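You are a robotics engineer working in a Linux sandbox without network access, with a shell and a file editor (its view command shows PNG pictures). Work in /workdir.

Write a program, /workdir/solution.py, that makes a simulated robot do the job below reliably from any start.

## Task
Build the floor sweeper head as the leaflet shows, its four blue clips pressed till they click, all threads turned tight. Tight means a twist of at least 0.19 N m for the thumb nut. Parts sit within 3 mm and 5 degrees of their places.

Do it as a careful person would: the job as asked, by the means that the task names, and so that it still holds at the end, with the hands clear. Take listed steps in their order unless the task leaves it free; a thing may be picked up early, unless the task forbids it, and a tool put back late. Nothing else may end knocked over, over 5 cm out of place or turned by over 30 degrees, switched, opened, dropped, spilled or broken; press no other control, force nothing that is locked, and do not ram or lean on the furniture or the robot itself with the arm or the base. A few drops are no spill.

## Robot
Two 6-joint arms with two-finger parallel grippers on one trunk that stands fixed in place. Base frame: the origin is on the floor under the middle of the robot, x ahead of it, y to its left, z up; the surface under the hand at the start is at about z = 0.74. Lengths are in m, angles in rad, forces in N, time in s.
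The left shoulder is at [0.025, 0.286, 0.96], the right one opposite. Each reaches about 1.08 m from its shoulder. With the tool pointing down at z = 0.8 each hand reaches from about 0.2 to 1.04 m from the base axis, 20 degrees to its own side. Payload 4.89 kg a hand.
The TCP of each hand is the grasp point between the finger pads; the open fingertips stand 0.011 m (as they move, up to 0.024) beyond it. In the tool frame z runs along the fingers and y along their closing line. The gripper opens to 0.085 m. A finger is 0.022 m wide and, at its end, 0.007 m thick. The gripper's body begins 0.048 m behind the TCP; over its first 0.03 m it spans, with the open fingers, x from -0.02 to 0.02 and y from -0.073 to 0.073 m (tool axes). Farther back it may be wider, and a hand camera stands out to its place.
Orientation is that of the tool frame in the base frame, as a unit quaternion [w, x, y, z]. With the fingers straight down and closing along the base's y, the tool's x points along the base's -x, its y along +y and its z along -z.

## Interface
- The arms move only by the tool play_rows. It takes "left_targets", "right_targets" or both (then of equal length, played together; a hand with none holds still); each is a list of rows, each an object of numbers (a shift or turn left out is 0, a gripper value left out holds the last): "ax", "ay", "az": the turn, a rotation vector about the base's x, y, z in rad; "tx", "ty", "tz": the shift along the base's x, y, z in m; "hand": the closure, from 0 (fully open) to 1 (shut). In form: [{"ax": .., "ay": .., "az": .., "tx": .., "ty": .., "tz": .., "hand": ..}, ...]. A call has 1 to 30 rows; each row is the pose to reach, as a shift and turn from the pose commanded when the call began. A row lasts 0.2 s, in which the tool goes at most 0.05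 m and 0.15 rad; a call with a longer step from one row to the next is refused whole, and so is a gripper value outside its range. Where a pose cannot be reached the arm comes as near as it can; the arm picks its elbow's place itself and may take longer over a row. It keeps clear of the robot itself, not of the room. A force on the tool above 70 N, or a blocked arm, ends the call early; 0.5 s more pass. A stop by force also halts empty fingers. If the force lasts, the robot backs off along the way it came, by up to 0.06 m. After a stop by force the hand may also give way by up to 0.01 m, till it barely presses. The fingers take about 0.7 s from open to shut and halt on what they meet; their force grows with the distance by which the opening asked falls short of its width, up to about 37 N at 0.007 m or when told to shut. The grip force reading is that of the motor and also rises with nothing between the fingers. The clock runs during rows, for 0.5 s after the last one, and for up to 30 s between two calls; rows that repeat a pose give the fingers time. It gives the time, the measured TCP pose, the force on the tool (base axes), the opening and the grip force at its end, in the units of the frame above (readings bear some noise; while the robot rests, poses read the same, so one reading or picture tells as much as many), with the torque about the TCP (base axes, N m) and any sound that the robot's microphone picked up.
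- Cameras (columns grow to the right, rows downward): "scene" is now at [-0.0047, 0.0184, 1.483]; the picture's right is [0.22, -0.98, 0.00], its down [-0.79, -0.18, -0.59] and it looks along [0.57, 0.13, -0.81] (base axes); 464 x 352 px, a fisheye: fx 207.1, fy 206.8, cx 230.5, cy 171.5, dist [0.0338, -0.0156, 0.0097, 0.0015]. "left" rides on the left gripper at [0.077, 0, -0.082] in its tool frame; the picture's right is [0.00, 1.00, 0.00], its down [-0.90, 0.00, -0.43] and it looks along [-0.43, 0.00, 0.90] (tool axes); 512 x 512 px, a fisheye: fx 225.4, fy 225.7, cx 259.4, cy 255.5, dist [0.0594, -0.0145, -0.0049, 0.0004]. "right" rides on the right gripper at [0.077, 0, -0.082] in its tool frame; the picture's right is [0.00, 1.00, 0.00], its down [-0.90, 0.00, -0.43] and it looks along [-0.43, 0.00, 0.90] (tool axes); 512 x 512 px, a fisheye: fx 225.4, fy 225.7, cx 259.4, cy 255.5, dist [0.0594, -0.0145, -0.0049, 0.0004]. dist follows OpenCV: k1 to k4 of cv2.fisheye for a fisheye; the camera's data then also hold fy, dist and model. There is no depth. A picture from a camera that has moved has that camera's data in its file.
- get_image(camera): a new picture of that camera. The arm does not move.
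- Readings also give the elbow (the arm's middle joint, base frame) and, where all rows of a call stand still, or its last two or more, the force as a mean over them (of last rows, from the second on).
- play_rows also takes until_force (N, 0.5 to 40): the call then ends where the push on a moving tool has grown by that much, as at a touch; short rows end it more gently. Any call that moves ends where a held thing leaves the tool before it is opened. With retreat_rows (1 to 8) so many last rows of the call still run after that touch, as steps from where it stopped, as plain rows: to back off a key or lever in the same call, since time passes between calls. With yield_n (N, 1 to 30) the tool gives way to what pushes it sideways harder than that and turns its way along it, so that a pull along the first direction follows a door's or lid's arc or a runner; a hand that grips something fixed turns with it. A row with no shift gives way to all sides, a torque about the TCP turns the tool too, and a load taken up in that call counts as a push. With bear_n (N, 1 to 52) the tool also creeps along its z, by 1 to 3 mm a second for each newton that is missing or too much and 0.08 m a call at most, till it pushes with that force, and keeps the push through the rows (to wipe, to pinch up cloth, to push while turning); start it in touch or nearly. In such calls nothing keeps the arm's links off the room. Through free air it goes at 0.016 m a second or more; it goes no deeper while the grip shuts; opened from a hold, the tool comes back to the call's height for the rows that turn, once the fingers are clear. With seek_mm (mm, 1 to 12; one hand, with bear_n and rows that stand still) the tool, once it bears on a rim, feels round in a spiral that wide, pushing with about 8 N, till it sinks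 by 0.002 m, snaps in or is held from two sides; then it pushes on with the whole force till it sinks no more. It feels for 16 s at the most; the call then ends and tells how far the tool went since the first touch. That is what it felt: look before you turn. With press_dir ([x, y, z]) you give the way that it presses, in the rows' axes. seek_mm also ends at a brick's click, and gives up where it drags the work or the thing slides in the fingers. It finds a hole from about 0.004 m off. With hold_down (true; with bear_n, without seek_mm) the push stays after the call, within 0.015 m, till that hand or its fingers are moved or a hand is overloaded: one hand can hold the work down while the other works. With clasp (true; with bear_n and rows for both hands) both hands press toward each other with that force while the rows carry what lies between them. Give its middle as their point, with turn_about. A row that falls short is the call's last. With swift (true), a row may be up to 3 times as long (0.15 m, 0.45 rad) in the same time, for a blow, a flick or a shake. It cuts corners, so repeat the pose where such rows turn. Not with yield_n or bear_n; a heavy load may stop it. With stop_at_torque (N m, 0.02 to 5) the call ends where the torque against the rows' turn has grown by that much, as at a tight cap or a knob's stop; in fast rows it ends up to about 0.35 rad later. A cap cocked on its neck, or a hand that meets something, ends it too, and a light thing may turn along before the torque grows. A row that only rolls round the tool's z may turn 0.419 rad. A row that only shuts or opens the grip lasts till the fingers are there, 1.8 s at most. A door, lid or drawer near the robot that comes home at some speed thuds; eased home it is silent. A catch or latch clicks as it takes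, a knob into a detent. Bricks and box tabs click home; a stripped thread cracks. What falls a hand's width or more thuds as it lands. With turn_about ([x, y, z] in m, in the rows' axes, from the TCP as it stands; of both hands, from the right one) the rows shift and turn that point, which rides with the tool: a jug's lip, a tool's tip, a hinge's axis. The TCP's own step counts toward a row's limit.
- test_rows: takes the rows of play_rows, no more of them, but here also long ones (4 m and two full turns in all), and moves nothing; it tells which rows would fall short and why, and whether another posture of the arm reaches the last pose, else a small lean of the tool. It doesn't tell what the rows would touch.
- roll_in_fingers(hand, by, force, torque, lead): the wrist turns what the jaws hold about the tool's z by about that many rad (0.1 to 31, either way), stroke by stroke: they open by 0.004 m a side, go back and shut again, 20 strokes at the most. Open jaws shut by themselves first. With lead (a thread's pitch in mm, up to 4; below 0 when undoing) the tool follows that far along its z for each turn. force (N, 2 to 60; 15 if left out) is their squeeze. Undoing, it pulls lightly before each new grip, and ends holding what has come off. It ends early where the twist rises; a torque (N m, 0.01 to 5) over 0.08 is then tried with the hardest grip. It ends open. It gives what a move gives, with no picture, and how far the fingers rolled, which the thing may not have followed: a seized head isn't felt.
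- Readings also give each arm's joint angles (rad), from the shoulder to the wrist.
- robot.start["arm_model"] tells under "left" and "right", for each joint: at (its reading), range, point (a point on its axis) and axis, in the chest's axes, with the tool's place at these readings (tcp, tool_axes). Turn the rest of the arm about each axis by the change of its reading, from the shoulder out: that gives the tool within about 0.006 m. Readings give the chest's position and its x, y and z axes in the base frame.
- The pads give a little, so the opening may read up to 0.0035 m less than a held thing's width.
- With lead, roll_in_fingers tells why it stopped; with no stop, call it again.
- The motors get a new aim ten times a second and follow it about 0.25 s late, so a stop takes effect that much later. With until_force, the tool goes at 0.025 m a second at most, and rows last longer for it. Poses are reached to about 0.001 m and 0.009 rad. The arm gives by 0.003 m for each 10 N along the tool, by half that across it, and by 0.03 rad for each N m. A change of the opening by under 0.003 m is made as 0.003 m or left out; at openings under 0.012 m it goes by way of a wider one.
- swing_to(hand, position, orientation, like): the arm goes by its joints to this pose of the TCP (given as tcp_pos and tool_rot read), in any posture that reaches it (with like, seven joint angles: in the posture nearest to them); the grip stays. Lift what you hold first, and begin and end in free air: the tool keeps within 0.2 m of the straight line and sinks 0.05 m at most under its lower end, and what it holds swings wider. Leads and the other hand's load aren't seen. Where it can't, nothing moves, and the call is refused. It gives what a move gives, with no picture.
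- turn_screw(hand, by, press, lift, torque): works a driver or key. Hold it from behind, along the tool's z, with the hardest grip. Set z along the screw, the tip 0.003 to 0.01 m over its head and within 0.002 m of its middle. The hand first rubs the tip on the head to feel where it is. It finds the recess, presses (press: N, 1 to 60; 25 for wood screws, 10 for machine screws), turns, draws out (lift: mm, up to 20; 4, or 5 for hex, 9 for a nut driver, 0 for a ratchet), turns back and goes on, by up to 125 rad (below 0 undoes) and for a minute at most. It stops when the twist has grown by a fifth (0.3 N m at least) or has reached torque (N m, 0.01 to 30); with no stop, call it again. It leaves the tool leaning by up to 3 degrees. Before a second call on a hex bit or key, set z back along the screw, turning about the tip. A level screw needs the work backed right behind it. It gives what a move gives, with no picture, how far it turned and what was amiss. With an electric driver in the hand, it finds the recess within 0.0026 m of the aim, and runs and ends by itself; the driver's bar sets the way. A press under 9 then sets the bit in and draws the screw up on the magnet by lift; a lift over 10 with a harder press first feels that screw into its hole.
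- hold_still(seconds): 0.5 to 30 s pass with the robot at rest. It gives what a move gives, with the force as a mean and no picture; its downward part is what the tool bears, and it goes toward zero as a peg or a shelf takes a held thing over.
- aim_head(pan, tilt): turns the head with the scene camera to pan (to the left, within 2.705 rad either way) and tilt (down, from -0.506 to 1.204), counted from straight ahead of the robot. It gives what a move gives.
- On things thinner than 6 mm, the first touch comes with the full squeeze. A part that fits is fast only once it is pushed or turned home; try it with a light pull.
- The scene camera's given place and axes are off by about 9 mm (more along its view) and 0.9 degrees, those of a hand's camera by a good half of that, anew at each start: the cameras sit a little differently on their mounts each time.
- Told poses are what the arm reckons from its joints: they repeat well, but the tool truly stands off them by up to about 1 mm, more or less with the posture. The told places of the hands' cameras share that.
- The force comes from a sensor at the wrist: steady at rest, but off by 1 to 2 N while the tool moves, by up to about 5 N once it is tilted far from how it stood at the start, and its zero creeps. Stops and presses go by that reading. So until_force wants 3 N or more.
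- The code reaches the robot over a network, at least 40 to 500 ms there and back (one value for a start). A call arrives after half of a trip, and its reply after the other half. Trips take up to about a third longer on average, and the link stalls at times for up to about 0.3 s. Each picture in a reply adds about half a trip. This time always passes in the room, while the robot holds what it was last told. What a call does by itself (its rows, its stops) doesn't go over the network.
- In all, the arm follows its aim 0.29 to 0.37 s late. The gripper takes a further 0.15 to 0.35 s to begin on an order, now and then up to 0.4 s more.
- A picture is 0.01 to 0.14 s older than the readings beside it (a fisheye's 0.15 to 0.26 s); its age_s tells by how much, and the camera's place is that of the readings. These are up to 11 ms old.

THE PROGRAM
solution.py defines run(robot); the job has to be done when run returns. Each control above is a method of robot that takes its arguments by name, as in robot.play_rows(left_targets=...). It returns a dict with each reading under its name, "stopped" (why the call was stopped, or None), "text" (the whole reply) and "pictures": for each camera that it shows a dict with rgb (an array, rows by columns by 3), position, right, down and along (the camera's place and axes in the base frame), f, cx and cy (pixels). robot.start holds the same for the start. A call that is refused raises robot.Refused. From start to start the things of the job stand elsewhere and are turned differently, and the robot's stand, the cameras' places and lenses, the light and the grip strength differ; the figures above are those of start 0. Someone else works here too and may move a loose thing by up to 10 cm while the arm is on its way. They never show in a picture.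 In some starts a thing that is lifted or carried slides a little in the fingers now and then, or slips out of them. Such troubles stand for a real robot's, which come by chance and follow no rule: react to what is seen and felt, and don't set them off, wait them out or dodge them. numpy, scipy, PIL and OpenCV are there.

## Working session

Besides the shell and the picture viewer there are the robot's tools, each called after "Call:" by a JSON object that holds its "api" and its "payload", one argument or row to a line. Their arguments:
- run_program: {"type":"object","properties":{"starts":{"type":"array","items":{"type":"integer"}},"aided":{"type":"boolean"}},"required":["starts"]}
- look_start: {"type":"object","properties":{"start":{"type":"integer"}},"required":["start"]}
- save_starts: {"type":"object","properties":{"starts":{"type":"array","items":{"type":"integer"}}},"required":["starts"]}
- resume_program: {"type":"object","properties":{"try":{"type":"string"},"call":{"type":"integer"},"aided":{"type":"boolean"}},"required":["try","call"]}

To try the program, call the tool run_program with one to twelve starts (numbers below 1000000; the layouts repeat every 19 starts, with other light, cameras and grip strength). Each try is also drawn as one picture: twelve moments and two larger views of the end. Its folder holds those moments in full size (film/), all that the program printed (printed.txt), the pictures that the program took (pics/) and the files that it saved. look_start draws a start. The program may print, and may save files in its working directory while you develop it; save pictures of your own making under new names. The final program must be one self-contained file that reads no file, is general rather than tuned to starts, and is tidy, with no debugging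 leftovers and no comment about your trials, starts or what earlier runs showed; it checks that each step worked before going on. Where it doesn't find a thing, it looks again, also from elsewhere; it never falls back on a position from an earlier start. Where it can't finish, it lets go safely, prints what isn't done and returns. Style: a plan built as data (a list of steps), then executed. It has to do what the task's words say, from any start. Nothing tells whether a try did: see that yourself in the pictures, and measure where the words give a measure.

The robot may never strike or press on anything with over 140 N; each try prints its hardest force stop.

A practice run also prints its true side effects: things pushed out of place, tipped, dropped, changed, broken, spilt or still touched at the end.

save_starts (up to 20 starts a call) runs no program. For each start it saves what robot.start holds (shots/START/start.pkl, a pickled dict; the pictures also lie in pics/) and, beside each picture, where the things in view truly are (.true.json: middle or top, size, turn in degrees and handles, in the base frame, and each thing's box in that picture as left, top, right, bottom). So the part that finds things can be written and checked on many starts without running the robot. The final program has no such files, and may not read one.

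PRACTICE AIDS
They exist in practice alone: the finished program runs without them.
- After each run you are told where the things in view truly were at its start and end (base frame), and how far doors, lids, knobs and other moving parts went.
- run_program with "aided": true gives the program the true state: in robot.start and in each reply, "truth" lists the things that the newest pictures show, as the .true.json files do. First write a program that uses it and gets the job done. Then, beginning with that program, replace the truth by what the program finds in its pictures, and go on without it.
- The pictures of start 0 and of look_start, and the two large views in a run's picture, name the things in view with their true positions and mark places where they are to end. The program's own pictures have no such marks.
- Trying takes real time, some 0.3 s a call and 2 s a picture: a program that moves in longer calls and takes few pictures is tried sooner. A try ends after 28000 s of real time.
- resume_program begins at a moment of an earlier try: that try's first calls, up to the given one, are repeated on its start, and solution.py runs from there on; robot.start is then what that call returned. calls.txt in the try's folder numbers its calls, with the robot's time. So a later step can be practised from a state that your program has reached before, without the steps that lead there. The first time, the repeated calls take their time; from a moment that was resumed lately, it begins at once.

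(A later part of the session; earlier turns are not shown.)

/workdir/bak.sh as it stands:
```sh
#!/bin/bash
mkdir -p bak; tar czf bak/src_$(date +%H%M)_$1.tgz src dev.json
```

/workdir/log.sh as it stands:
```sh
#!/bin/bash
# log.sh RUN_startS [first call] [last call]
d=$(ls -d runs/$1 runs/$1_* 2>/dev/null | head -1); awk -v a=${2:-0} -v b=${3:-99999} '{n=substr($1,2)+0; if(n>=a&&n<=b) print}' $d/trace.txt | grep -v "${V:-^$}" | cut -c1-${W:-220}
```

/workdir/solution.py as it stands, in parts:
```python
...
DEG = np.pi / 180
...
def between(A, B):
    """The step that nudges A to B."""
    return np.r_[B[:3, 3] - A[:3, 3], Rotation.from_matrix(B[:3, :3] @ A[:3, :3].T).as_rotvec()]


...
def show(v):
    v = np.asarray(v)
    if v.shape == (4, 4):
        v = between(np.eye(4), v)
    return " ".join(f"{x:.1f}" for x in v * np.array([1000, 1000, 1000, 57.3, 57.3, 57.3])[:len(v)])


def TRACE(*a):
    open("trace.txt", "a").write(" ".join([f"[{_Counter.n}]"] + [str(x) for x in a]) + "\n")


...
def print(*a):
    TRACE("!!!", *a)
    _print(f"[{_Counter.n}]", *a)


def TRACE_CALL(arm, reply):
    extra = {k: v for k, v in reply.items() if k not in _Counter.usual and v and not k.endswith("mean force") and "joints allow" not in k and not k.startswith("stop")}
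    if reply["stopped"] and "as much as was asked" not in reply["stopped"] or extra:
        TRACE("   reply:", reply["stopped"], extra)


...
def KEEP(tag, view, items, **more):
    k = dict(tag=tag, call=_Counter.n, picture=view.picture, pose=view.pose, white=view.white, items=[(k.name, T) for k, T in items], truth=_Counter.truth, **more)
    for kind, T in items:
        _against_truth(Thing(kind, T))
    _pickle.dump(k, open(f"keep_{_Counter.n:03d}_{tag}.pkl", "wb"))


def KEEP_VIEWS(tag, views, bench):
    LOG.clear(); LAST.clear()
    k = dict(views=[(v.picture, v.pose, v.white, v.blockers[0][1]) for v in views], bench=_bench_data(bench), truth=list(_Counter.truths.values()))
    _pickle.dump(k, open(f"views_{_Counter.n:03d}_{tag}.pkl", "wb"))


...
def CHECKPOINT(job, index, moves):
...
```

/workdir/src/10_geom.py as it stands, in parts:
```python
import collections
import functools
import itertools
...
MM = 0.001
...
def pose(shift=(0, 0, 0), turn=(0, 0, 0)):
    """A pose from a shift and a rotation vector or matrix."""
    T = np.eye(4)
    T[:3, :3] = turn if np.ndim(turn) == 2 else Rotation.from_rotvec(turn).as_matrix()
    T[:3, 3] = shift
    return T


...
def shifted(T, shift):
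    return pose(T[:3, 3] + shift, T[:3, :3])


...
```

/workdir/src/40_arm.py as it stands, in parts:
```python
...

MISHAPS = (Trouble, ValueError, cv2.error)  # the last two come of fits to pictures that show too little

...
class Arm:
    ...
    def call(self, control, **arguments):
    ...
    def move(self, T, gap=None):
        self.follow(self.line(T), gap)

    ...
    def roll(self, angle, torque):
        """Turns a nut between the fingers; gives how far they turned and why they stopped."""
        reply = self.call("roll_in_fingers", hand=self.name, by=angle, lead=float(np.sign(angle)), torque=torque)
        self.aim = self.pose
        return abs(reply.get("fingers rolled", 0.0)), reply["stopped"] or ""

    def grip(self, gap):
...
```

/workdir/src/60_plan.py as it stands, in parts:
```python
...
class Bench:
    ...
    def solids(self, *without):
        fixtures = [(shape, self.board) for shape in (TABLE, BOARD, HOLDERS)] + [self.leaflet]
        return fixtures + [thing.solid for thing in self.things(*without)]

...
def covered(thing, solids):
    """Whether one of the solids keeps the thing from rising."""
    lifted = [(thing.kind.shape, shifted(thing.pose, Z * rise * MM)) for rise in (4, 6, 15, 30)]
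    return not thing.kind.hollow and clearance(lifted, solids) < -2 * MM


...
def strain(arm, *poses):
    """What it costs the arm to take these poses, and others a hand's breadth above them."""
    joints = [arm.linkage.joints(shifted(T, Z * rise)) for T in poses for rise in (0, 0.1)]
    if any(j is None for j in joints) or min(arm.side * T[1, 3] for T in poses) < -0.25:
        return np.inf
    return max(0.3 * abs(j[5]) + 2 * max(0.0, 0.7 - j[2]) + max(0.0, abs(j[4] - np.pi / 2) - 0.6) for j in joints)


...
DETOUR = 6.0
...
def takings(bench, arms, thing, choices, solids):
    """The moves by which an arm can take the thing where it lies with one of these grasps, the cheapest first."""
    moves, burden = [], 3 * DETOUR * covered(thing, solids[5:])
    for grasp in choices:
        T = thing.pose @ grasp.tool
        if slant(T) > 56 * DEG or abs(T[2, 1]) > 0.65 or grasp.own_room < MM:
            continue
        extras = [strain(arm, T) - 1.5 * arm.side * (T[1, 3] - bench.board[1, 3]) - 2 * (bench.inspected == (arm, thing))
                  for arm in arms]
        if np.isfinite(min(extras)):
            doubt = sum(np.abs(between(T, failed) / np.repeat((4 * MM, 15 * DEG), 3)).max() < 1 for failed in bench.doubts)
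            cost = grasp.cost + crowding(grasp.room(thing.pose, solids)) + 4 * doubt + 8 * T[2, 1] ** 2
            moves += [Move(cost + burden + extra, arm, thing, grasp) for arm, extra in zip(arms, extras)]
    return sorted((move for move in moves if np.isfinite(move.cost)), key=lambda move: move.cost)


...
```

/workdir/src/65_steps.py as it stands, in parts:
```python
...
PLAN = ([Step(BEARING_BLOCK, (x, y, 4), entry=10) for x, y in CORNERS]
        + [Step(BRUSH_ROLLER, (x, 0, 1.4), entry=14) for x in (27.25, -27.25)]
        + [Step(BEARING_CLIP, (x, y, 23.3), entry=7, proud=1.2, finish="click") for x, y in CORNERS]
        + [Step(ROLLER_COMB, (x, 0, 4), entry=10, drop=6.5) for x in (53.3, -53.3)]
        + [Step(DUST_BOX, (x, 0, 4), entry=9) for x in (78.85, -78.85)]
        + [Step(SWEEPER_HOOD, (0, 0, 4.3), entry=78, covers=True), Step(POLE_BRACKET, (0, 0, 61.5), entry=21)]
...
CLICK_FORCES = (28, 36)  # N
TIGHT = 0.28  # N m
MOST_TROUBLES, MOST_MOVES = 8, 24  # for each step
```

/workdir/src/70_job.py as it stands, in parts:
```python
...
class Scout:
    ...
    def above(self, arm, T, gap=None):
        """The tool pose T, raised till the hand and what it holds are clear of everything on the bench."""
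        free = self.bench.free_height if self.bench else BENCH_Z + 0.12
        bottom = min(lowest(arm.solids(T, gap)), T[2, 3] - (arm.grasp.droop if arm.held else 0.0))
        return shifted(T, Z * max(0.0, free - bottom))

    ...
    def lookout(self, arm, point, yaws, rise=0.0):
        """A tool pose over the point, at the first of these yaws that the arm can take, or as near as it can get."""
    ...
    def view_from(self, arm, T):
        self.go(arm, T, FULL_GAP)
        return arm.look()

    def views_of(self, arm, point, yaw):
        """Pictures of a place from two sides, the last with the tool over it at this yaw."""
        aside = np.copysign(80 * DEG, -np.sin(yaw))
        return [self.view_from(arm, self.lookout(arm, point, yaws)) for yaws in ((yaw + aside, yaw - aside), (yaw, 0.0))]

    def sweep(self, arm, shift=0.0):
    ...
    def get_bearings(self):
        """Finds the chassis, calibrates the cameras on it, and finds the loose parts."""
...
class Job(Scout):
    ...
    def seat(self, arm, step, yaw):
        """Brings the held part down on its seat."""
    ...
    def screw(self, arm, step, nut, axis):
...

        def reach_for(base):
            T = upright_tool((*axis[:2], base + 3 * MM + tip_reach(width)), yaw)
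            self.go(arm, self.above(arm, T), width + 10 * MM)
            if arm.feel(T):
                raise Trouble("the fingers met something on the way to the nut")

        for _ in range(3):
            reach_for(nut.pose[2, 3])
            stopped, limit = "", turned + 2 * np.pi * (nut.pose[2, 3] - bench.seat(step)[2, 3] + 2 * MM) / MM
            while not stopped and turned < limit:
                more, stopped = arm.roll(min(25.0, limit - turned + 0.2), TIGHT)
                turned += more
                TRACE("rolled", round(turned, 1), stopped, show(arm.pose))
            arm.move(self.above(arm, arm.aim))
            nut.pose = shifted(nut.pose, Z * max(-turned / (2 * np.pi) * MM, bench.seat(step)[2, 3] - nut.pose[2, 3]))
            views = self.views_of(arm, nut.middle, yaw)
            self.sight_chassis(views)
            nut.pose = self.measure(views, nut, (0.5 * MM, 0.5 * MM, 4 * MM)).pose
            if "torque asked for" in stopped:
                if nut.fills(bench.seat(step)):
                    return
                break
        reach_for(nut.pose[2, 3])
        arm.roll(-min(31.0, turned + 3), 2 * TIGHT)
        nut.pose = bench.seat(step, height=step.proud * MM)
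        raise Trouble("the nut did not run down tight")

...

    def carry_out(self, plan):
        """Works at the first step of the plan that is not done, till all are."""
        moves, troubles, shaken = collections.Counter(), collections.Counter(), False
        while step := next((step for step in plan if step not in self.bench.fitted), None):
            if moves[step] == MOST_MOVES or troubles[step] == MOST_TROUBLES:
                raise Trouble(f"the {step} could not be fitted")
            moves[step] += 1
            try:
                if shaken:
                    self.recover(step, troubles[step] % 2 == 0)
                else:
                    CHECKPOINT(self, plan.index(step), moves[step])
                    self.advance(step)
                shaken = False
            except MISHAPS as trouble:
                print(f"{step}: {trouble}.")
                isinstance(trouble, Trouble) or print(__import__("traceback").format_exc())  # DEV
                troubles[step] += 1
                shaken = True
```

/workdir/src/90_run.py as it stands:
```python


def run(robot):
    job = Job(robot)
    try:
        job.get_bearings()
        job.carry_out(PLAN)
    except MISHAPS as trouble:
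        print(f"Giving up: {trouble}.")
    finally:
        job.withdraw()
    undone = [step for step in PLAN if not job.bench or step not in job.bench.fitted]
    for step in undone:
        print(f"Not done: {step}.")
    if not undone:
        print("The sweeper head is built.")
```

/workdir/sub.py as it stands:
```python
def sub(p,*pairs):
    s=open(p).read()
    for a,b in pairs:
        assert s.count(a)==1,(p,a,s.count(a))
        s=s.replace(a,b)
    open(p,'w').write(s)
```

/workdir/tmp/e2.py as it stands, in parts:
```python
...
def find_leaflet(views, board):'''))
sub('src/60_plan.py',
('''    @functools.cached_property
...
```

```bash
cd /workdir && V="xxxx" W=330 ./log.sh 016_start64 640 800 | grep -i "roll\|reply\|nut" | head -30; awk 'length>120 {print FILENAME": "FNR": "length}' src/[1-8]*.py src/90*.py | wc -l; grep -n "TRACE\|KEEP\|CHECKPOINT\|# DEV" src/[1-8]*.py src/90*.py | cut -c1-110
```

```text
[641] DROP thumb nut hand ends at -1.3 56.5 122.6 0.1 0.1 135.0
[641] !!! thumb nut at x 0, y 55 mm on the chassis: dropped on purpose.
[648] look for thumb nut at 595.3 132.3 750.0 found ('633.8 116.3 804.6', 0, (1.06, 0.73, [(109, 0.73, 2), (78, 0.51, -2)]))
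[648] == step 16 thumb nut move 5, t 1577.6, cpu 398
[652] inspect thumb nut moved -0.0 0.3 0.2 tilt 0 (1.11, 0.71, [(104, 0.71, 2), (70, 0.48, -2)])
[652] == step 16 thumb nut move 6, t 1586.6, cpu 400
[652] move right thumb nut cost -1.4 grasp 0.0256 0.1 0 at 633.8 116.6 797.5 0.0 -0.0 -20.3   
[657] DROP thumb nut hand ends at 12.4 37.8 131.7 -0.1 -0.1 -74.3
[657] !!! thumb nut at x 0, y 55 mm on the chassis: dropped on purpose.
[663] look for thumb nut at 630.1 122.6 750.0 found ('608.2 158.2 804.9', 0, (1.03, 0.65, [(58, 0.65, 2), (40, 0.44, -2)]))
[663] == step 16 thumb nut move 8, t 1613.5, cpu 403
[668] inspect thumb nut moved 0.8 0.2 0.2 tilt 0 (1.05, 0.59, [(57, 0.59, 2), (26, 0.34, -2)])
[668] == step 16 thumb nut move 9, t 1633.1, cpu 409
[668] move left thumb nut cost 5.7 grasp 0.0256 2.7 20 at 609.0 158.5 797.7 0.0 -0.0 107.3   
[684] measure thumb nut 0.7 0.1 0.2 0.1 -0.4 -0.1 0.69 203
[687]    reply: None {'fingers rolled': 18.151, 'strokes': 7}
[687] rolled 18.2  580.6 200.3 850.4 177.3 27.8 -0.9
[688]    reply: None {'fingers rolled': 15.708, 'strokes': 6}
[688] rolled 33.9  580.2 200.3 848.6 177.6 28.0 -0.5
[689]    reply: the twist at the wrist rose to the torque asked for {'fingers rolled': 3.997, 'strokes': 4}
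[689] rolled 37.9 the twist at the wrist rose to the torque asked for 580.4 200.7 848.6 -9.1 -178.9 1.6
[694] measure thumb nut 0.3 0.2 0.4 -0.5 0.2 0.2 0.65 203
[694] == step 17 thumb nut move 1, t 1853.5, cpu 415
[699] inspect thumb nut moved 0.2 0.0 0.1 tilt 0 (1.09, 0.69, [(100, 0.69, 2), (65, 0.46, -2)])
[699] == step 17 thumb nut move 2, t 1864.2, cpu 416
[699] move right thumb nut cost -1.9 grasp 0.0256 0.1 0 at 490.9 -314.6 740.3 -0.0 -0.0 146.2   
[703] DROP thumb nut hand ends at 6.7 -268.6 149.0 -0.1 0.1 116.2
[703] !!! thumb nut at x 0, y -55 mm on the chassis: dropped on purpose.
[708] look for thumb nut at 556.0 -186.6 750.0 found ('567.1 -281.6 757.3', 180, (1.05, 0.65, [(116, 0.65, -2), (77, 0.57, 2)]))
[708] == step 17 thumb nut move 4, t 1889.1, cpu 417
9
src/30_view.py:17:        self.picture, self.white = picture, white  # DEV
src/40_arm.py:63:        TRACE_CALL(self, reply)
src/55_find.py:138:        LAST.append(sorted([(round(f.evidence), round(f.support, 2), int(np.abs(f.pose[2, :
src/55_find.py:300:            LOG.append((kind.name, round(float(match), 2), LAST[-1][:3], thing.pose, round(
src/55_find.py:335:LOG = []  # DEV
src/55_find.py:336:LAST = []  # DEV
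src/70_job.py:102:        KEEP_VIEWS("survey", views, bench)
src/70_job.py:105:        TRACE("leaflet", show(inverse(bench.board) @ leaflet.pose), round(leaflet.support, 2
src/70_job.py:113:        TRACE("found", [(t.kind.name.split()[-1], show(t.middle), round(tilt(t.pose) / DEG))
src/70_job.py:119:        TRACE("measure", thing.kind.name, show(between(thing.pose, fit.pose)), round(fit.sup
src/70_job.py:120:        KEEP("measure", views[-1], [(thing.kind, fit.pose)])
src/70_job.py:129:        TRACE("   colour", round(coloured / seen, 2), "seen", round(seen / whole, 2))
src/70_job.py:137:        KEEP_VIEWS("review", views, bench)
src/70_job.py:163:        KEEP_VIEWS("inspect", views, bench)
src/70_job.py:167:            KEEP("gone", views[0], [(thing.kind, thing.pose)]); KEEP("gone2", views[1], [(th
src/70_job.py:170:        TRACE("inspect", thing.kind.name, "moved", show(found.middle - spot), "tilt", round(
src/70_job.py:171:        KEEP("found", views[1], [(thing.kind, found.pose)])
src/70_job.py:178:        KEEP_VIEWS("lost", views, bench)
src/70_job.py:180:        TRACE("look for", kind.name, "at", show(spot), "found", found and (show(found.middle
src/70_job.py:181:        found and KEEP("found", views[1], [(kind, found.pose)])  # DEV
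src/70_job.py:193:                TRACE("   chassis narrow", round(fit.support, 2))
src/70_job.py:195:            TRACE("   chassis" + " by hood" * (landmark is not bench.chassis), show(between(
src/70_job.py:203:        TRACE("sight", show(between(arm.held.pose, inverse(tool) @ fit.pose)), round(fit.sup
src/70_job.py:204:        KEEP("sight", view, [(arm.held.kind, fit.pose)], tool=tool, gap=arm.gap)
src/70_job.py:264:        TRACE("handover", show(between(thing.pose, fit.pose)), round(fit.support, 2), fit.co
src/70_job.py:265:        KEEP("handover", view, [(thing.kind, fit.pose)])
src/70_job.py:284:            TRACE("   height", show(between(self.bench.seat(step, yaw), arm.carried.pose)), 
src/70_job.py:322:                TRACE("pressed", force, show(between(T, arm.pose)), arm.sounds)
src/70_job.py:343:                TRACE("rolled", round(turned, 1), stopped, show(arm.pose))
src/70_job.py:385:        TRACE("move", arm.name, thing.kind.name, "cost", round(move.cost, 1), "grasp", move.
src/70_job.py:452:                    CHECKPOINT(self, plan.index(step), moves[step])
src/70_job.py:457:                isinstance(trouble, Trouble) or print(__import__("traceback").format_exc()) 
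```

```bash
cd /workdir && cat > tmp/e3.py <<'E'
import sys; sys.path.insert(0,'/workdir')
from sub import sub
sub('src/40_arm.py',
('''        reply = self.call("roll_in_fingers", hand=self.name, by=angle, lead=float(np.sign(angle)), torque=torque)
        self.aim = self.pose
        return abs(reply.get("fingers rolled", 0.0)), reply["stopped"] or ""
''','''        way, rolled, stopped = float(np.sign(angle)), 0.0, None
        for _ in range(8):
            if not stopped and rolled < abs(angle) - 0.2:
                by = way * min(25.0, abs(angle) - rolled)
                reply = self.call("roll_in_fingers", hand=self.name, by=by, lead=way, torque=torque)
                rolled, stopped = rolled + abs(reply.get("fingers rolled", 0.0)), reply["stopped"]
                self.aim = self.pose
        return rolled, stopped or ""
'''),
('''MISHAPS = (Trouble, ValueError, cv2.error)  # the last two come of fits to pictures that show too little''',
 '''MISHAPS = (Trouble, ValueError, IndexError, cv2.error)  # all but the first come of pictures that show too little'''))
sub('src/70_job.py',
('''            reach_for(nut.pose[2, 3])
            stopped, limit = "", turned + 2 * np.pi * (nut.pose[2, 3] - bench.seat(step)[2, 3] + 2 * MM) / MM
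            while not stopped and turned < limit:
                more, stopped = arm.roll(min(25.0, limit - turned + 0.2), TIGHT)
                turned += more
                TRACE("rolled", round(turned, 1), stopped, show(arm.pose))
            arm.move(self.above(arm, arm.aim))
            nut.pose = shifted(nut.pose, Z * max(-turned / (2 * np.pi) * MM, bench.seat(step)[2, 3] - nut.pose[2, 3]))
''','''            reach_for(nut.pose[2, 3])
            height = max(0.0, nut.pose[2, 3] - bench.seat(step)[2, 3])
            rolled, stopped = arm.roll((height + 2 * MM) / LEAD, TIGHT)
            turned += rolled
            TRACE("rolled", round(turned, 1), stopped, show(arm.pose))
            arm.move(self.above(arm, arm.aim))
            nut.pose = shifted(nut.pose, -Z * min(rolled * LEAD, height))
'''),
('''        arm.roll(-min(31.0, turned + 3), 2 * TIGHT)
''','''        arm.roll(-turned - 3, 2 * TIGHT)
'''),
('''    def carry_out(self, plan):
''','''    def prepare(self):
        for tries_left in (2, 1, 0):
            try:
                return self.get_bearings()
            except MISHAPS as trouble:
                if not tries_left:
                    raise
                print(f"While looking round, {trouble}.")

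    def carry_out(self, plan):
'''),
('''        return [self.view_from(arm, self.lookout(arm, point, yaws)) for yaws in ((yaw + aside, yaw - aside), (yaw, 0.0))]
''','''        choices = ((yaw + aside, yaw - aside), (yaw, 0.0))
        return [self.view_from(arm, self.lookout(arm, point, yaws)) for yaws in choices]
'''))
sub('src/90_run.py',('job.get_bearings()','job.prepare()'))
sub('src/65_steps.py',('''TIGHT = 0.28  # N m
''','''TIGHT = 0.28  # N m
LEAD = MM / (2 * np.pi)  # how far a nut goes down for each radian
'''))
sub('src/10_geom.py',('''import collections
''','''"""Builds the floor sweeper head.

The hands' cameras are calibrated on the chassis, and the parts are found by fitting their shapes to the pictures.
PLAN lists the parts in the leaflet's order. For each step the program chooses a hand and a grasp, rights the part if
need be, lowers it on its seat by feel, clicks or screws it home, and looks whether it sits. After a mishap it empties
the hands, looks for what is missing and takes the step up again.
"""
import collections
'''))
E
python3 tmp/e3.py
cat > build.sh <<'E'
#!/bin/bash
# build.sh [final]
cd /workdir
if [ "$1" = final ]; then
  cat $(ls src/[0-9]*.py | grep -v 95_dev) | grep -vE '^\s*(TRACE|TRACE_CALL|KEEP|KEEP_VIEWS|CHECKPOINT)\(|# DEV$' > solution.py
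else
  cat src/[0-9]*.py > solution.py
fi
python3 -m py_compile solution.py; wc -l solution.py
E
./build.sh final; awk 'length>120 {print FNR": "$0}' solution.py; python3 -m pyflakes solution.py 2>&1 | head; grep -n "TRACE\|KEEP\|LOG\|LAST\|show(\|open(" solution.py
```

```text
2012 solution.py
1359:         extras = [strain(arm, T) - 1.5 * arm.side * (T[1, 3] - bench.board[1, 3]) - 2 * (bench.inspected == (arm, thing))
1362:             doubt = sum(np.abs(between(T, failed) / np.repeat((4 * MM, 15 * DEG), 3)).max() < 1 for failed in bench.doubts)
python3.13: No module named pyflakes
```

```bash
cd /workdir && cat > tmp/e4.py <<'E'
import sys; sys.path.insert(0,'/workdir')
from sub import sub
sub('src/60_plan.py',
('''        extras = [strain(arm, T) - 1.5 * arm.side * (T[1, 3] - bench.board[1, 3]) - 2 * (bench.inspected == (arm, thing))
                  for arm in arms]
''','''        leftward = T[1, 3] - bench.board[1, 3]
        extras = [strain(arm, T) - 1.5 * arm.side * leftward - 2 * (bench.inspected == (arm, thing)) for arm in arms]
'''),
('''            doubt = sum(np.abs(between(T, failed) / np.repeat((4 * MM, 15 * DEG), 3)).max() < 1 for failed in bench.doubts)
''','''            doubt = sum(np.all(np.abs(between(T, failed)) < alike) for failed in bench.doubts)
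'''),
('''    moves, burden = [], 3 * DETOUR * covered(thing, solids[5:])
''','''    moves, burden, alike = [], 3 * DETOUR * covered(thing, solids[5:]), np.repeat((4 * MM, 15 * DEG), 3)
'''))
E
python3 tmp/e4.py; ./build.sh final; cat > tmp/lint.py <<'E'
import ast,re,collections,builtins
src=open('/workdir/solution.py').read(); t=ast.parse(src)
loads=collections.Counter(n.id for n in ast.walk(t) if isinstance(n,ast.Name) and isinstance(n.ctx,ast.Load))
attrs=collections.Counter(n.attr for n in ast.walk(t) if isinstance(n,ast.Attribute) and isinstance(n.ctx,ast.Load))
stores={n.id for n in ast.walk(t) if isinstance(n,ast.Name) and not isinstance(n.ctx,ast.Load)}|{n.name for n in ast.walk(t) if isinstance(n,(ast.FunctionDef,ast.ClassDef,ast.ExceptHandler))}|{n.arg for n in ast.walk(t) if isinstance(n,ast.arg)}|{(a.asname or a.name) for n in ast.walk(t) if isinstance(n,(ast.Import,ast.ImportFrom)) for a in n.names}
print('undefined',[n for n in loads if n not in stores and not hasattr(builtins,n)])
print('unused',[n for n in stores if n and not loads[n] and not attrs[n]])
print('unused attrs',{n.attr for n in ast.walk(t) if isinstance(n,ast.Attribute) and isinstance(n.ctx,ast.Store) and not attrs[n.attr]})
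for f in ast.walk(t):
    if isinstance(f,ast.FunctionDef):
        l={n.id for n in ast.walk(f) if isinstance(n,ast.Name) and isinstance(n.ctx,ast.Load)}
        s={n.id for n in ast.walk(f) if isinstance(n,ast.Name) and isinstance(n.ctx,ast.Store)}|{a.arg for a in f.args.args}
        if s-l-{'_','self'}: print(f.name,s-l-{'_','self'})
print([i+1 for i,l in enumerate(src.splitlines()) if len(l)>120])
E
python3 tmp/lint.py; ./bak.sh tidy1; ./build.sh; echo '{"patch": "/workdir/tmp/drop.py", "noscrew": false, "most": 2, "odds": {"dust box": 0.6, "roller comb": 0.15, "pole bracket": 0.3, "thumb nut": 0.2}}' > dev.json
```

```text
2012 solution.py
undefined []
unused ['run', '_', 'click', 'LENS', '__str__']
unused attrs set()
click {'step'}
[]
2180 solution.py
```

```bash
cd /workdir && sed -i '/^LENS = /d' src/25_gripper.py && grep -ln LENS *.py tmp/*.py | head; ./build.sh
```

```text
solution.py
2179 solution.py
```

Call:
{"api": "run_program", "payload": {
  "starts": [79,80,84,87,89,90],
  "aided": true
}}

```text
start 79: the program ran to its end; ended at 2044 s after 705 calls; force stops 0; side effects: none; picture: runs/018_start79/film.png
truly, at the start (base frame, m): bearing block middle [0.475, 0.292, 0.763], turned -25.0 degrees; bearing block middle [0.515, 0.144, 0.763], turned 161.0 degrees; bearing block middle [0.533, 0.181, 0.763], turned -113.0 degrees; bearing block middle [0.532, 0.241, 0.763], turned 170.0 degrees; brush roller middle [0.506, -0.241, 0.77], turned -90.0 degrees; roller comb middle [0.641, -0.241, 0.765], turned -90.0 degrees; dust box middle [0.746, 0.034, 0.764], turned -90.0 degrees; brush roller middle [0.576, -0.241, 0.77], turned -90.0 degrees; roller comb middle [0.686, -0.241, 0.765], turned -90.0 degrees;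 dust box middle [0.799, -0.344, 0.764], turned 37.0 degrees; sweeper hood middle [0.653, 0.391, 0.779], turned 98.0 degrees; pole bracket middle [0.595, 0.192, 0.774], turned 92.0 degrees; bearing clip middle [0.478, -0.437, 0.758], turned 168.0 degrees; bearing clip middle [0.633, -0.405, 0.758], turned -135.0 degrees; bearing clip middle [0.512, -0.386, 0.758], turned 139.0 degrees; bearing clip middle [0.762, -0.238, 0.758], turned 163.0 degrees
truly, at the end (base frame, m): sweeper hood middle [0.58, -0.006, 0.783], turned -90.0 degrees; pole bracket middle [0.58, -0.006, 0.835], turned 90.0 degrees; thumb nut middle [0.581, 0.05, 0.827], turned 62.0 degrees; thumb nut middle [0.58, -0.06, 0.827], turned 163.0 degrees; motor boot middle [0.445, -0.74, 0.76], turned -90.0 degrees; tank seal middle [0.525, -0.72, 0.746], turned -90.0 degrees; clean tank middle [0.64, -0.715, 0.799], turned -90.0 degrees; motor middle [0.455, -0.825, 0.782], turned -90.0 degrees; tank seal middle [0.525, -0.8, 0.746], turned -90.0 degrees; strainer middle [0.59, -0.8, 0.753], turned -90.0 degrees
[290] roller comb at x -53.3, y 0 mm on the chassis: dropped on purpose.
[341] dust box at x 78.85, y 0 mm on the chassis: dropped on purpose.
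[360] dust box at x 78.85, y 0 mm on the chassis: dropped on purpose.
[422] dust box at x -78.85, y 0 mm on the chassis: dropped on purpose.
[551] thumb nut at x 0, y 55 mm on the chassis: dropped on purpose.
[597] thumb nut at x 0, y -55 mm on the chassis: the fingers did not close on the thumb nut as they should.
[643] thumb nut at x 0, y -55 mm on the chassis: dropped on purpose.
[705] The sweeper head is built.

start 80: the program ran to its end; ended at 2057 s after 671 calls; force stops 0; side effects: none; picture: runs/018_start80/film.png
truly, at the start (base frame, m): bearing block middle [0.55, 0.292, 0.763], turned 39.0 degrees; bearing block middle [0.579, 0.397, 0.763], turned 150.0 degrees; bearing block middle [0.602, 0.558, 0.763], turned 43.0 degrees; bearing block middle [0.52, 0.368, 0.763], turned -85.0 degrees; brush roller middle [0.556, -0.091, 0.77], turned -90.0 degrees; roller comb middle [0.691, -0.091, 0.765], turned -90.0 degrees; dust box middle [0.796, 0.184, 0.764], turned -90.0 degrees; brush roller middle [0.626, -0.091, 0.77], turned -90.0 degrees; roller comb middle [0.742, 0.088, 0.768], turned 70.0 degrees; dust box middle [0.796, 0.029, 0.764], turned -90.0 degrees; sweeper hood middle [0.753, 0.508, 0.779], turned 171.0 degrees; pole bracket middle [0.736, 0.319, 0.774], turned 0.0 degrees; bearing clip middle [0.551, -0.259, 0.758], turned 101.0 degrees; bearing clip middle [0.669, -0.275, 0.758], turned 179.0 degrees; bearing clip middle [0.747, 0.016, 0.758], turned -176.0 degrees; bearing clip middle [0.748, -0.293, 0.758], turned 21.0 degrees
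truly, at the end (base frame, m): sweeper hood middle [0.631, 0.145, 0.783], turned 90.0 degrees; pole bracket middle [0.631, 0.145, 0.835], turned -90.0 degrees; thumb nut middle [0.63, 0.2, 0.827], turned 29.0 degrees; thumb nut middle [0.63, 0.09, 0.827], turned -139.0 degrees; motor boot middle [0.495, -0.59, 0.76], turned -90.0 degrees; motor middle [0.505, -0.675, 0.782], turned -90.0 degrees; tank seal middle [0.575, -0.57, 0.746], turned -90.0 degrees; tank seal middle [0.575, -0.65, 0.746], turned -90.0 degrees; clean tank middle [0.69, -0.565, 0.799], turned -90.0 degrees; strainer middle [0.64, -0.65, 0.753], turned -90.0 degrees; impeller middle [0.505, -0.755, 0.748], turned -90.0 degrees; filler cap middle [0.715, -0.65, 0.754], turned -90.0 degrees
[66] bearing block at x 27.25, y 80 mm on the chassis: a thumb nut is no longer where it was.
[351] roller comb at x -53.3, y 0 mm on the chassis: dropped on purpose.
[403] dust box at x 78.85, y 0 mm on the chassis: dropped on purpose.
[455] dust box at x -78.85, y 0 mm on the chassis: dropped on purpose.
[528] pole bracket at x 0, y 0 mm on the chassis: dropped on purpose.
[568] thumb nut at x 0, y 55 mm on the chassis: dropped on purpose.
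[671] The sweeper head is built.

start 84: the program ran to its end; ended at 2095 s after 661 calls; force stops 0; side effects: none; picture: runs/018_start84/film.png
truly, at the start (base frame, m): bearing block middle [0.781, 0.35, 0.763], turned 74.0 degrees; bearing block middle [0.632, 0.304, 0.763], turned 4.0 degrees; bearing block middle [0.566, 0.329, 0.763], turned -176.0 degrees; bearing block middle [0.506, 0.253, 0.763], turned -101.0 degrees; brush roller middle [0.506, -0.141, 0.77], turned -90.0 degrees; roller comb middle [0.612, -0.148, 0.765], turned 87.0 degrees; dust box middle [0.746, 0.134, 0.764], turned -90.0 degrees; brush roller middle [0.576, -0.141, 0.77], turned -90.0 degrees; roller comb middle [0.559, -0.242, 0.765], turned 179.0 degrees; dust box middle [0.746, -0.021, 0.764], turned -90.0 degrees; sweeper hood middle [0.696, 0.508, 0.779], turned -83.0 degrees; pole bracket middle [0.498, 0.446, 0.774], turned -35.0 degrees; bearing clip middle [0.592, -0.317, 0.758], turned 67.0 degrees; bearing clip middle [0.735, -0.25, 0.758], turned 117.0 degrees; bearing clip middle [0.711, -0.155, 0.758], turned -98.0 degrees; bearing clip middle [0.649, -0.24, 0.758], turned -172.0 degrees
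truly, at the end (base frame, m): sweeper hood middle [0.58, 0.095, 0.783], turned 90.0 degrees; pole bracket middle [0.58, 0.095, 0.835], turned -90.0 degrees; thumb nut middle [0.58, 0.04, 0.827], turned 164.0 degrees; thumb nut middle [0.58, 0.15, 0.827], turned -179.0 degrees; motor boot middle [0.445, -0.64, 0.76], turned -90.0 degrees; tank seal middle [0.525, -0.62, 0.746], turned -90.0 degrees; motor middle [0.455, -0.725, 0.782], turned -90.0 degrees; clean tank middle [0.64, -0.615, 0.799], turned -90.0 degrees; tank seal middle [0.525, -0.7, 0.746], turned -90.0 degrees; strainer middle [0.59, -0.7, 0.753], turned -90.0 degrees; impeller middle [0.455, -0.805, 0.748], turned -90.0 degrees
[214] bearing clip at x 27.25, y -80 mm on the chassis: the right hand fell short of its aim (stopped in row 20 (right hand): the held thing left the tool; the commanded pose is now the measured one).
[347] dust box at x 78.85, y 0 mm on the chassis: dropped on purpose.
[367] dust box at x 78.85, y 0 mm on the chassis: dropped on purpose.
[489] thumb nut at x 0, y 55 mm on the chassis: dropped on purpose.
[532] thumb nut at x 0, y 55 mm on the chassis: the nut did not run down tight.
[624] thumb nut at x 0, y -55 mm on the chassis: dropped on purpose.
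[661] The sweeper head is built.

start 87: the program ran to its end; ended at 2193 s after 749 calls; force stops 0; side effects: none; picture: runs/018_start87/film.png
truly, at the start (base frame, m): bearing block middle [0.49, 0.474, 0.763], turned 71.0 degrees; bearing block middle [0.542, 0.443, 0.763], turned 80.0 degrees; bearing block middle [0.49, 0.396, 0.763], turned -93.0 degrees; bearing block middle [0.66, 0.193, 0.763], turned 152.0 degrees; brush roller middle [0.506, -0.191, 0.77], turned -90.0 degrees; roller comb middle [0.574, -0.402, 0.753], turned -43.0 degrees; dust box middle [0.478, 0.228, 0.764], turned 168.0 degrees; brush roller middle [0.576, -0.191, 0.77], turned -90.0 degrees; roller comb middle [0.617, -0.204, 0.765], turned 82.0 degrees; dust box middle [0.746, -0.071, 0.764], turned -90.0 degrees; sweeper hood middle [0.721, 0.447, 0.777], turned 89.0 degrees; pole bracket middle [0.476, 0.279, 0.774], turned 173.0 degrees; bearing clip middle [0.477, -0.301, 0.758], turned 78.0 degrees; bearing clip middle [0.619, -0.309, 0.758], turned -98.0 degrees; bearing clip middle [0.491, -0.362, 0.758], turned -27.0 degrees; bearing clip middle [0.783, -0.204, 0.758], turned 71.0 degrees
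truly, at the end (base frame, m): sweeper hood middle [0.58, 0.047, 0.783], turned -90.0 degrees; pole bracket middle [0.579, 0.047, 0.835], turned 90.0 degrees; thumb nut middle [0.579, 0.102, 0.827], turned -75.0 degrees; thumb nut middle [0.579, -0.008, 0.827], turned -31.0 degrees; motor boot middle [0.445, -0.69, 0.76], turned -90.0 degrees; tank seal middle [0.525, -0.67, 0.746], turned -90.0 degrees; clean tank middle [0.64, -0.665, 0.799], turned -90.0 degrees; motor middle [0.455, -0.775, 0.782], turned -90.0 degrees; tank seal middle [0.525, -0.75, 0.746], turned -90.0 degrees; strainer middle [0.59, -0.75, 0.753], turned -90.0 degrees; filler cap middle [0.665, -0.75, 0.754], turned -90.0 degrees; impeller middle [0.455, -0.855, 0.748], turned -90.0 degrees
[114] bearing block at x -27.25, y -80 mm on the chassis: the fingers did not close on the bearing block as they should.
[337] dust box at x 78.85, y 0 mm on the chassis: dropped on purpose.
[367] dust box at x 78.85, y 0 mm on the chassis: dropped on purpose.
[419] dust box at x -78.85, y 0 mm on the chassis: dropped on purpose.
[438] dust box at x -78.85, y 0 mm on the chassis: the dust box does not come loose.
[484] dust box at x -78.85, y 0 mm on the chassis: the dust box does not come loose.
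[496] dust box at x -78.85, y 0 mm on the chassis: the dust box does not come loose.
[562] dust box at x -78.85, y 0 mm on the chassis: dropped on purpose.
[688] thumb nut at x 0, y -55 mm on the chassis: dropped on purpose.
[749] The sweeper head is built.

start 89: the program ran to its end; ended at 1508 s after 548 calls; force stops 0; side effects: none; picture: runs/018_start89/film.png
truly, at the start (base frame, m): bearing block middle [0.765, 0.284, 0.763], turned 11.0 degrees; bearing block middle [0.535, 0.396, 0.763], turned 85.0 degrees; bearing block middle [0.574, 0.251, 0.763], turned 12.0 degrees; bearing block middle [0.476, 0.235, 0.763], turned -160.0 degrees; brush roller middle [0.506, -0.141, 0.77], turned -90.0 degrees; roller comb middle [0.645, -0.097, 0.77], turned 100.0 degrees; dust box middle [0.746, 0.134, 0.764], turned -90.0 degrees; brush roller middle [0.576, -0.141, 0.77], turned -90.0 degrees; roller comb middle [0.735, -0.304, 0.754], turned -59.0 degrees; dust box middle [0.732, 0.009, 0.764], turned 121.0 degrees; sweeper hood middle [0.714, 0.472, 0.779], turned -162.0 degrees; pole bracket middle [0.686, 0.269, 0.774], turned 0.0 degrees; bearing clip middle [0.731, -0.225, 0.758], turned -35.0 degrees; bearing clip middle [0.492, -0.369, 0.748], turned -90.0 degrees; bearing clip middle [0.609, -0.368, 0.748], turned 14.0 degrees; bearing clip middle [0.795, -0.147, 0.758], turned -94.0 degrees
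truly, at the end (base frame, m): sweeper hood middle [0.581, 0.095, 0.783], turned 90.0 degrees; pole bracket middle [0.581, 0.095, 0.835], turned -90.0 degrees; thumb nut middle [0.58, 0.15, 0.827], turned -146.0 degrees; thumb nut middle [0.58, 0.04, 0.827], turned 66.0 degrees; motor boot middle [0.445, -0.64, 0.76], turned -90.0 degrees; tank seal middle [0.525, -0.62, 0.746], turned -90.0 degrees; motor middle [0.455, -0.725, 0.782], turned -90.0 degrees; clean tank middle [0.64, -0.615, 0.799], turned -90.0 degrees; tank seal middle [0.525, -0.7, 0.746], turned -90.0 degrees; strainer middle [0.59, -0.7, 0.753], turned -90.0 degrees; impeller middle [0.455, -0.805, 0.748], turned -90.0 degrees
[346] dust box at x -78.85, y 0 mm on the chassis: dropped on purpose.
[364] dust box at x -78.85, y 0 mm on the chassis: dropped on purpose.
[425] pole bracket at x 0, y 0 mm on the chassis: dropped on purpose.
[475] thumb nut at x 0, y 55 mm on the chassis: dropped on purpose.
[548] The sweeper head is built.

start 90: the program ran to its end; ended at 1459 s after 544 calls; force stops 0; side effects: none; picture: runs/018_start90/film.png
truly, at the start (base frame, m): bearing block middle [0.634, 0.385, 0.763], turned 45.0 degrees; bearing block middle [0.636, 0.457, 0.763], turned 170.0 degrees; bearing block middle [0.641, 0.505, 0.763], turned 110.0 degrees; bearing block middle [0.647, 0.347, 0.763], turned 23.0 degrees; brush roller middle [0.606, -0.141, 0.77], turned -90.0 degrees; roller comb middle [0.854, -0.342, 0.754], turned 60.0 degrees; dust box middle [0.838, 0.19, 0.764], turned -75.0 degrees; brush roller middle [0.676, -0.141, 0.77], turned -90.0 degrees; roller comb middle [0.786, -0.141, 0.765], turned -90.0 degrees; dust box middle [0.846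, -0.021, 0.764], turned -90.0 degrees; sweeper hood middle [0.814, 0.458, 0.779], turned 22.0 degrees; pole bracket middle [0.786, 0.269, 0.774], turned 0.0 degrees; bearing clip middle [0.592, -0.32, 0.758], turned 22.0 degrees; bearing clip middle [0.718, -0.317, 0.758], turned 18.0 degrees; bearing clip middle [0.675, -0.302, 0.758], turned 57.0 degrees; thumb nut middle [0.916, -0.224, 0.747], turned 154.0 degrees
truly, at the end (base frame, m): sweeper hood middle [0.681, 0.095, 0.783], turned -90.0 degrees; pole bracket middle [0.679, 0.094, 0.835], turned -90.0 degrees; thumb nut middle [0.68, 0.15, 0.827], turned 159.0 degrees; thumb nut middle [0.68, 0.04, 0.827], turned -58.0 degrees; motor boot middle [0.545, -0.64, 0.76], turned -90.0 degrees; tank seal middle [0.625, -0.62, 0.746], turned -90.0 degrees; motor middle [0.555, -0.725, 0.782], turned -90.0 degrees; tank seal middle [0.625, -0.7, 0.746], turned -90.0 degrees; clean tank middle [0.74, -0.615, 0.799], turned -90.0 degrees; impeller middle [0.555, -0.805, 0.748], turned -90.0 degrees
[323] dust box at x 78.85, y 0 mm on the chassis: dropped on purpose.
[377] dust box at x -78.85, y 0 mm on the chassis: dropped on purpose.
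[451] pole bracket at x 0, y 0 mm on the chassis: dropped on purpose.
[544] The sweeper head is built.
```

```bash
cd /workdir; V="colour\|== step\|leaflet" W=210 ./log.sh 018_start84 486 580; echo; V="colour\|== step\|leaflet\|   chassis\|measure\|sight" W=330 ./log.sh 018_start80 40 110;
```

```text
[489]    reply: None {'heard': 'thud'}
[489] DROP thumb nut hand ends at 111.1 -235.3 126.2 0.2 0.2 87.5
[489] !!! thumb nut at x 0, y 55 mm on the chassis: dropped on purpose.
[494] look for thumb nut at 689.7 -210.4 750.0 found ('675.5 -298.7 756.8', 180, (1.06, 0.61, [(104, 0.61, -2), (66, 0.52, 2)]))
[498]    chassis by hood 0.5 0.8 3.8 0.0 0.1 0.5 0.59 445
[498]    chassis -0.4 0.4 -0.0 0.0 -0.0 0.4 0.35 114
[498] measure pole bracket 1.0 0.3 0.2 0.0 0.2 0.2 0.67 387
[502] inspect thumb nut moved 0.1 -0.2 0.5 tilt 0 (1.14, 0.69, [(100, 0.69, 2), (42, 0.37, -2)])
[502] move right thumb nut cost -1.8 grasp 0.0256 0.2 0 at 783.8 -192.5 750.4 -0.0 -0.0 17.1   
[507] sight -0.2 -0.0 -0.9 -0.0 0.0 0.0 0.42 77
[507]    chassis by hood 0.6 0.8 3.9 0.0 0.0 0.5 0.59 212
[507]    chassis 0.8 1.5 -0.0 -0.0 0.0 0.5 0.22 60
[509] sight -0.1 -0.0 0.0 -0.0 0.0 -0.0 0.43 77
[509]    chassis by hood 0.7 0.8 4.1 0.0 0.0 0.5 0.59 204
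[509]    chassis -0.0 0.7 -0.0 0.0 -0.0 0.5 0.31 30
[511]    height 0.0 -0.7 6.7 -0.1 -0.0 -0.1 [0.0, -1.3, 1.0]
[517]    chassis by hood 0.4 1.2 3.7 0.0 0.1 0.3 0.62 443
[517]    chassis -0.3 1.5 -0.0 -0.0 -0.0 0.2 0.32 30
[517] measure thumb nut -0.3 -0.7 0.5 0.0 -0.0 -0.1 0.67 203
[520]    reply: None {'fingers rolled': 18.5, 'strokes': 7}
[521]    reply: None {'fingers rolled': 15.708, 'strokes': 6}
[522]    reply: the twist at the wrist rose to the torque asked for {'fingers rolled': 3.56, 'strokes': 4}
[522] rolled 37.8 the twist at the wrist rose to the torque asked for 580.8 150.3 848.3 26.2 -177.4 -0.2
[527]    chassis by hood 0.4 1.2 3.8 0.0 0.1 0.2 0.61 438
[527]    chassis narrow 0.19
[527]    chassis 5.4 0.9 -0.8 -0.0 -0.0 0.2 0.55 118
[527] measure thumb nut -0.2 -0.5 0.8 1.0 -0.7 0.0 0.6 203
[530]    reply: None {'fingers rolled': -15.01, 'strokes': 6}
[531]    reply: None {'fingers rolled': -12.566, 'strokes': 5}
[532]    reply: it has come off its thread and is still held {'fingers rolled': -12.566, 'strokes': 5}
[532] !!! thumb nut at x 0, y 55 mm on the chassis: the nut did not run down tight.
[569]    chassis narrow 0.28
[569]    chassis by hood 0.1 1.4 3.8 0.1 0.2 0.2 0.65 387
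[569]    chassis -0.8 0.8 -0.0 0.0 -0.0 0.2 0.36 54
[569] found [('nut', '675.5 -298.0 756.9', 180), ('nut', '580.6 150.2 833.3', 0)]
[574] inspect thumb nut moved 0.2 0.0 0.4 tilt 0 (0.61, 0.67, [(96, 0.67, 2), (64, 0.45, -2)])
[574] move left thumb nut cost -1.6 grasp 0.0256 0.30000000000000004 0 at 580.9 150.2 826.3 -0.0 -0.0 -11.5   

[48] found [('hood', '752.8 507.9 778.1', 0), ('roller', '556.3 -90.2 769.2', 0), ('roller', '626.3 -91.3 770.3', 0), ('box', '795.7 184.2 764.8', 1), ('box', '795.9 29.4 764.1', 0), ('comb', '691.1 -90.6 765.1', 1), ('comb', '742.1 88.4 769.0', 178), ('bracket', '735.8 319.0 774.2', 0), ('clip', '668.9 -274.5 758.7', 3), ('clip
[52] inspect roller comb moved 0.5 0.3 -1.0 tilt 177 (1.15, 0.52, [(200, 0.52, -2), (65, 0.37, 2)])
[52] move right roller comb cost 11.9 grasp 0.008 0.4 3 at 743.0 89.2 782.9 174.8 -31.6 -1.9 aside  
[66]       TRUTH off 142.6 -444.7 -4.7 tilt 0 mine 50
[66]       TRUTH off 142.6 -444.7 -4.7 tilt 0 mine 50
[66] !!! bearing block at x 27.25, y 80 mm on the chassis: a thumb nut is no longer where it was.
[71] inspect bearing block moved -0.1 -0.1 0.2 tilt 0 (1.16, 0.65, [(177, 0.65, 2), (103, 0.58, -2), (58, 0.41, 0)])
[71] move left bearing block cost -1.4 grasp 0.022 0.0 0 at 601.6 557.9 750.4 -0.0 -0.0 133.4   
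[81]    height 0.4 0.1 10.4 0.1 -0.0 -0.3 [-0.5, 0.8, 1.3]
[82]    height 0.5 0.3 10.2 0.1 -0.1 -0.3 [-3.6, 1.5, 11.3]
[83]    height -1.6 1.1 1.3 -0.0 -1.1 0.1 [2.1, 0.1, 0.8]
[93] inspect bearing block moved 0.3 0.2 0.6 tilt 0 (0.95, 0.6, [(151, 0.6, 2), (107, 0.59, -2), (79, 0.49, 0)])
[93] move left bearing block cost -1.3 grasp 0.014 0.1 0 at 519.9 368.0 750.6 0.0 -0.0 4.6   
[102]    height 0.3 0.3 9.9 0.4 -0.2 0.1 [0.6, 0.9, 0.6]
[103]    height 0.2 0.1 9.5 0.4 -0.3 0.1 [-2.7, 1.9, 10.1]
[104]    height -1.1 -1.4 1.0 0.1 -1.0 0.6 [2.0, 0.9, 1.0]
```

```bash
cd /workdir && V="colour\|== step\|leaflet\|measure\|found \[" W=210 ./log.sh 018_start87 415 560; echo;  V="colour\|== step\|leaflet\|measure\|found \[\|   chassis" W=210 ./log.sh 018_start79 588 642; grep -c narrow runs/018*/trace.txt
```

```text
[415] inspect dust box moved 0.4 0.4 0.3 tilt 0 (0.86, 0.65, [(164, 0.74, 0)])
[415] move right dust box cost -0.5 grasp 0.0029 0.1 0 at 746.1 -71.3 750.6 -0.0 0.0 179.8   
[419] DROP dust box hand ends at -78.8 0.8 95.6 0.3 -0.0 179.7
[419] !!! dust box at x -78.85, y 0 mm on the chassis: dropped on purpose.
[426] look for dust box at 564.7 14.7 750.0 found ('594.3 23.3 799.0', 55, (0.78, 0.63, [(145, 0.45, 2)]))
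[431] inspect dust box moved -0.6 0.2 -1.1 tilt 53 (0.82, 0.62, [(122, 0.41, 2)])
[431] move left dust box cost 21.3 grasp 0.028 7.2 43 at 583.5 19.0 789.5 -18.0 50.3 8.1   handover
[438] !!! dust box at x -78.85, y 0 mm on the chassis: the dust box does not come loose.
[473]    chassis 0.3 -0.1 0.2 -0.0 0.0 -0.4 0.5 1044
[477] inspect dust box moved 0.0 -0.0 -0.5 tilt 52 (0.79, 0.66, [(190, 0.78, -2)])
[477] move right dust box cost 23.9 grasp 0.028 7.3 49 at 583.5 19.7 789.8 -71.5 -25.7 -155.0   handover
[484] !!! dust box at x -78.85, y 0 mm on the chassis: the dust box does not come loose.
[489] inspect dust box moved -0.0 1.2 0.1 tilt 53 (0.81, 0.67, [(182, 0.79, -2)])
[489] move right dust box cost 28.3 grasp 0.028 7.3 49 at 583.4 20.9 790.0 -72.5 -25.2 -154.3   handover
[496] !!! dust box at x -78.85, y 0 mm on the chassis: the dust box does not come loose.
[532]    chassis 0.3 -0.1 0.5 -0.0 0.1 -0.4 0.51 1032
[536] inspect dust box moved 0.1 -0.0 -0.3 tilt 53 (0.81, 0.66, [(178, 0.79, -2)])
[536] move right dust box cost 29.7 grasp 0.05041393542313341 1.662904320018169 0 at 583.2 22.0 789.3 -72.4 -25.2 -154.6 aside SNATCH 
[542] sight -0.2 0.0 -4.3 -0.0 0.2 0.0 0.11 192
[542]       TRUTH off 21.8 16.9 2.9 tilt 43 mine 53
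[549]    chassis -1.4 0.2 0.4 0.0 0.1 -0.5 0.37 1203
[549]       TRUTH off -0.1 2.3 -0.5 tilt 0 mine 1
[549]       TRUTH off -0.2 2.7 -0.9 tilt 0 mine 0
[549]       TRUTH off 0.4 3.9 -0.3 tilt 0 mine 1
[554] inspect dust box moved 9.2 20.7 -11.8 tilt 0 (0.79, 0.68, [(195, 0.67, 0)])
[558] inspect dust box moved -0.2 -0.2 0.7 tilt 0 (0.88, 0.65, [(143, 0.74, 0)])
[558] move left dust box cost -0.7 grasp 0.0029 0.0 0 at 659.6 273.5 750.3 -0.0 0.0 149.3   

[594] inspect thumb nut moved -0.1 0.4 0.5 tilt 180 (1.16, 0.67, [(118, 0.67, -2), (92, 0.65, 2)])
[594] move right thumb nut cost 14.8 grasp 0.0256 2.4 40 at 669.8 -138.7 764.9 63.5 -168.4 0.0 aside  
[597] !!! thumb nut at x 0, y -55 mm on the chassis: the fingers did not close on the thumb nut as they should.
[603] inspect thumb nut moved 9.2 8.6 0.7 tilt 180 (1.1, 0.64, [(112, 0.64, -2), (85, 0.62, 2)])
[603] move right thumb nut cost 10.2 grasp 0.0256 0.0 0 at 679.0 -130.1 765.6 -180.0 3.8 0.0 aside  
[608] sight -0.2 0.1 -0.0 -0.0 -0.0 -0.0 0.52 108
[615] inspect thumb nut moved -0.2 0.2 -0.8 tilt 180 (1.14, 0.69, [(123, 0.69, -2), (115, 0.76, 2)])
[615] move right thumb nut cost 14.6 grasp 0.0256 2.4 40 at 561.2 -244.6 764.9 -180.0 -0.3 0.0 aside  
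[620] sight -0.7 0.2 0.0 -0.0 -0.0 0.0 0.59 102
[627] inspect thumb nut moved -0.9 0.2 1.5 tilt 90 (1.07, 0.74, [(120, 0.74, 0), (76, 0.56, 0)])
[627] move right thumb nut cost 11.1 grasp 0.0256 5.2 40 at 567.7 -244.8 763.5 -126.6 1.5 126.6 aside  
[632] sight 0.3 0.2 0.8 -0.0 0.0 0.0 0.63 86
[639] inspect thumb nut moved -0.4 -0.2 0.2 tilt 0 (1.14, 0.84, [(130, 0.84, 2), (67, 0.46, -2)])
[639] move right thumb nut cost -2.2 grasp 0.0256 0.0 0 at 560.1 -245.0 750.9 -0.0 -0.0 101.6   
runs/018_start79/trace.txt:2
runs/018_start80/trace.txt:2
runs/018_start84/trace.txt:4
runs/018_start87/trace.txt:2
runs/018_start89/trace.txt:4
runs/018_start90/trace.txt:3
```

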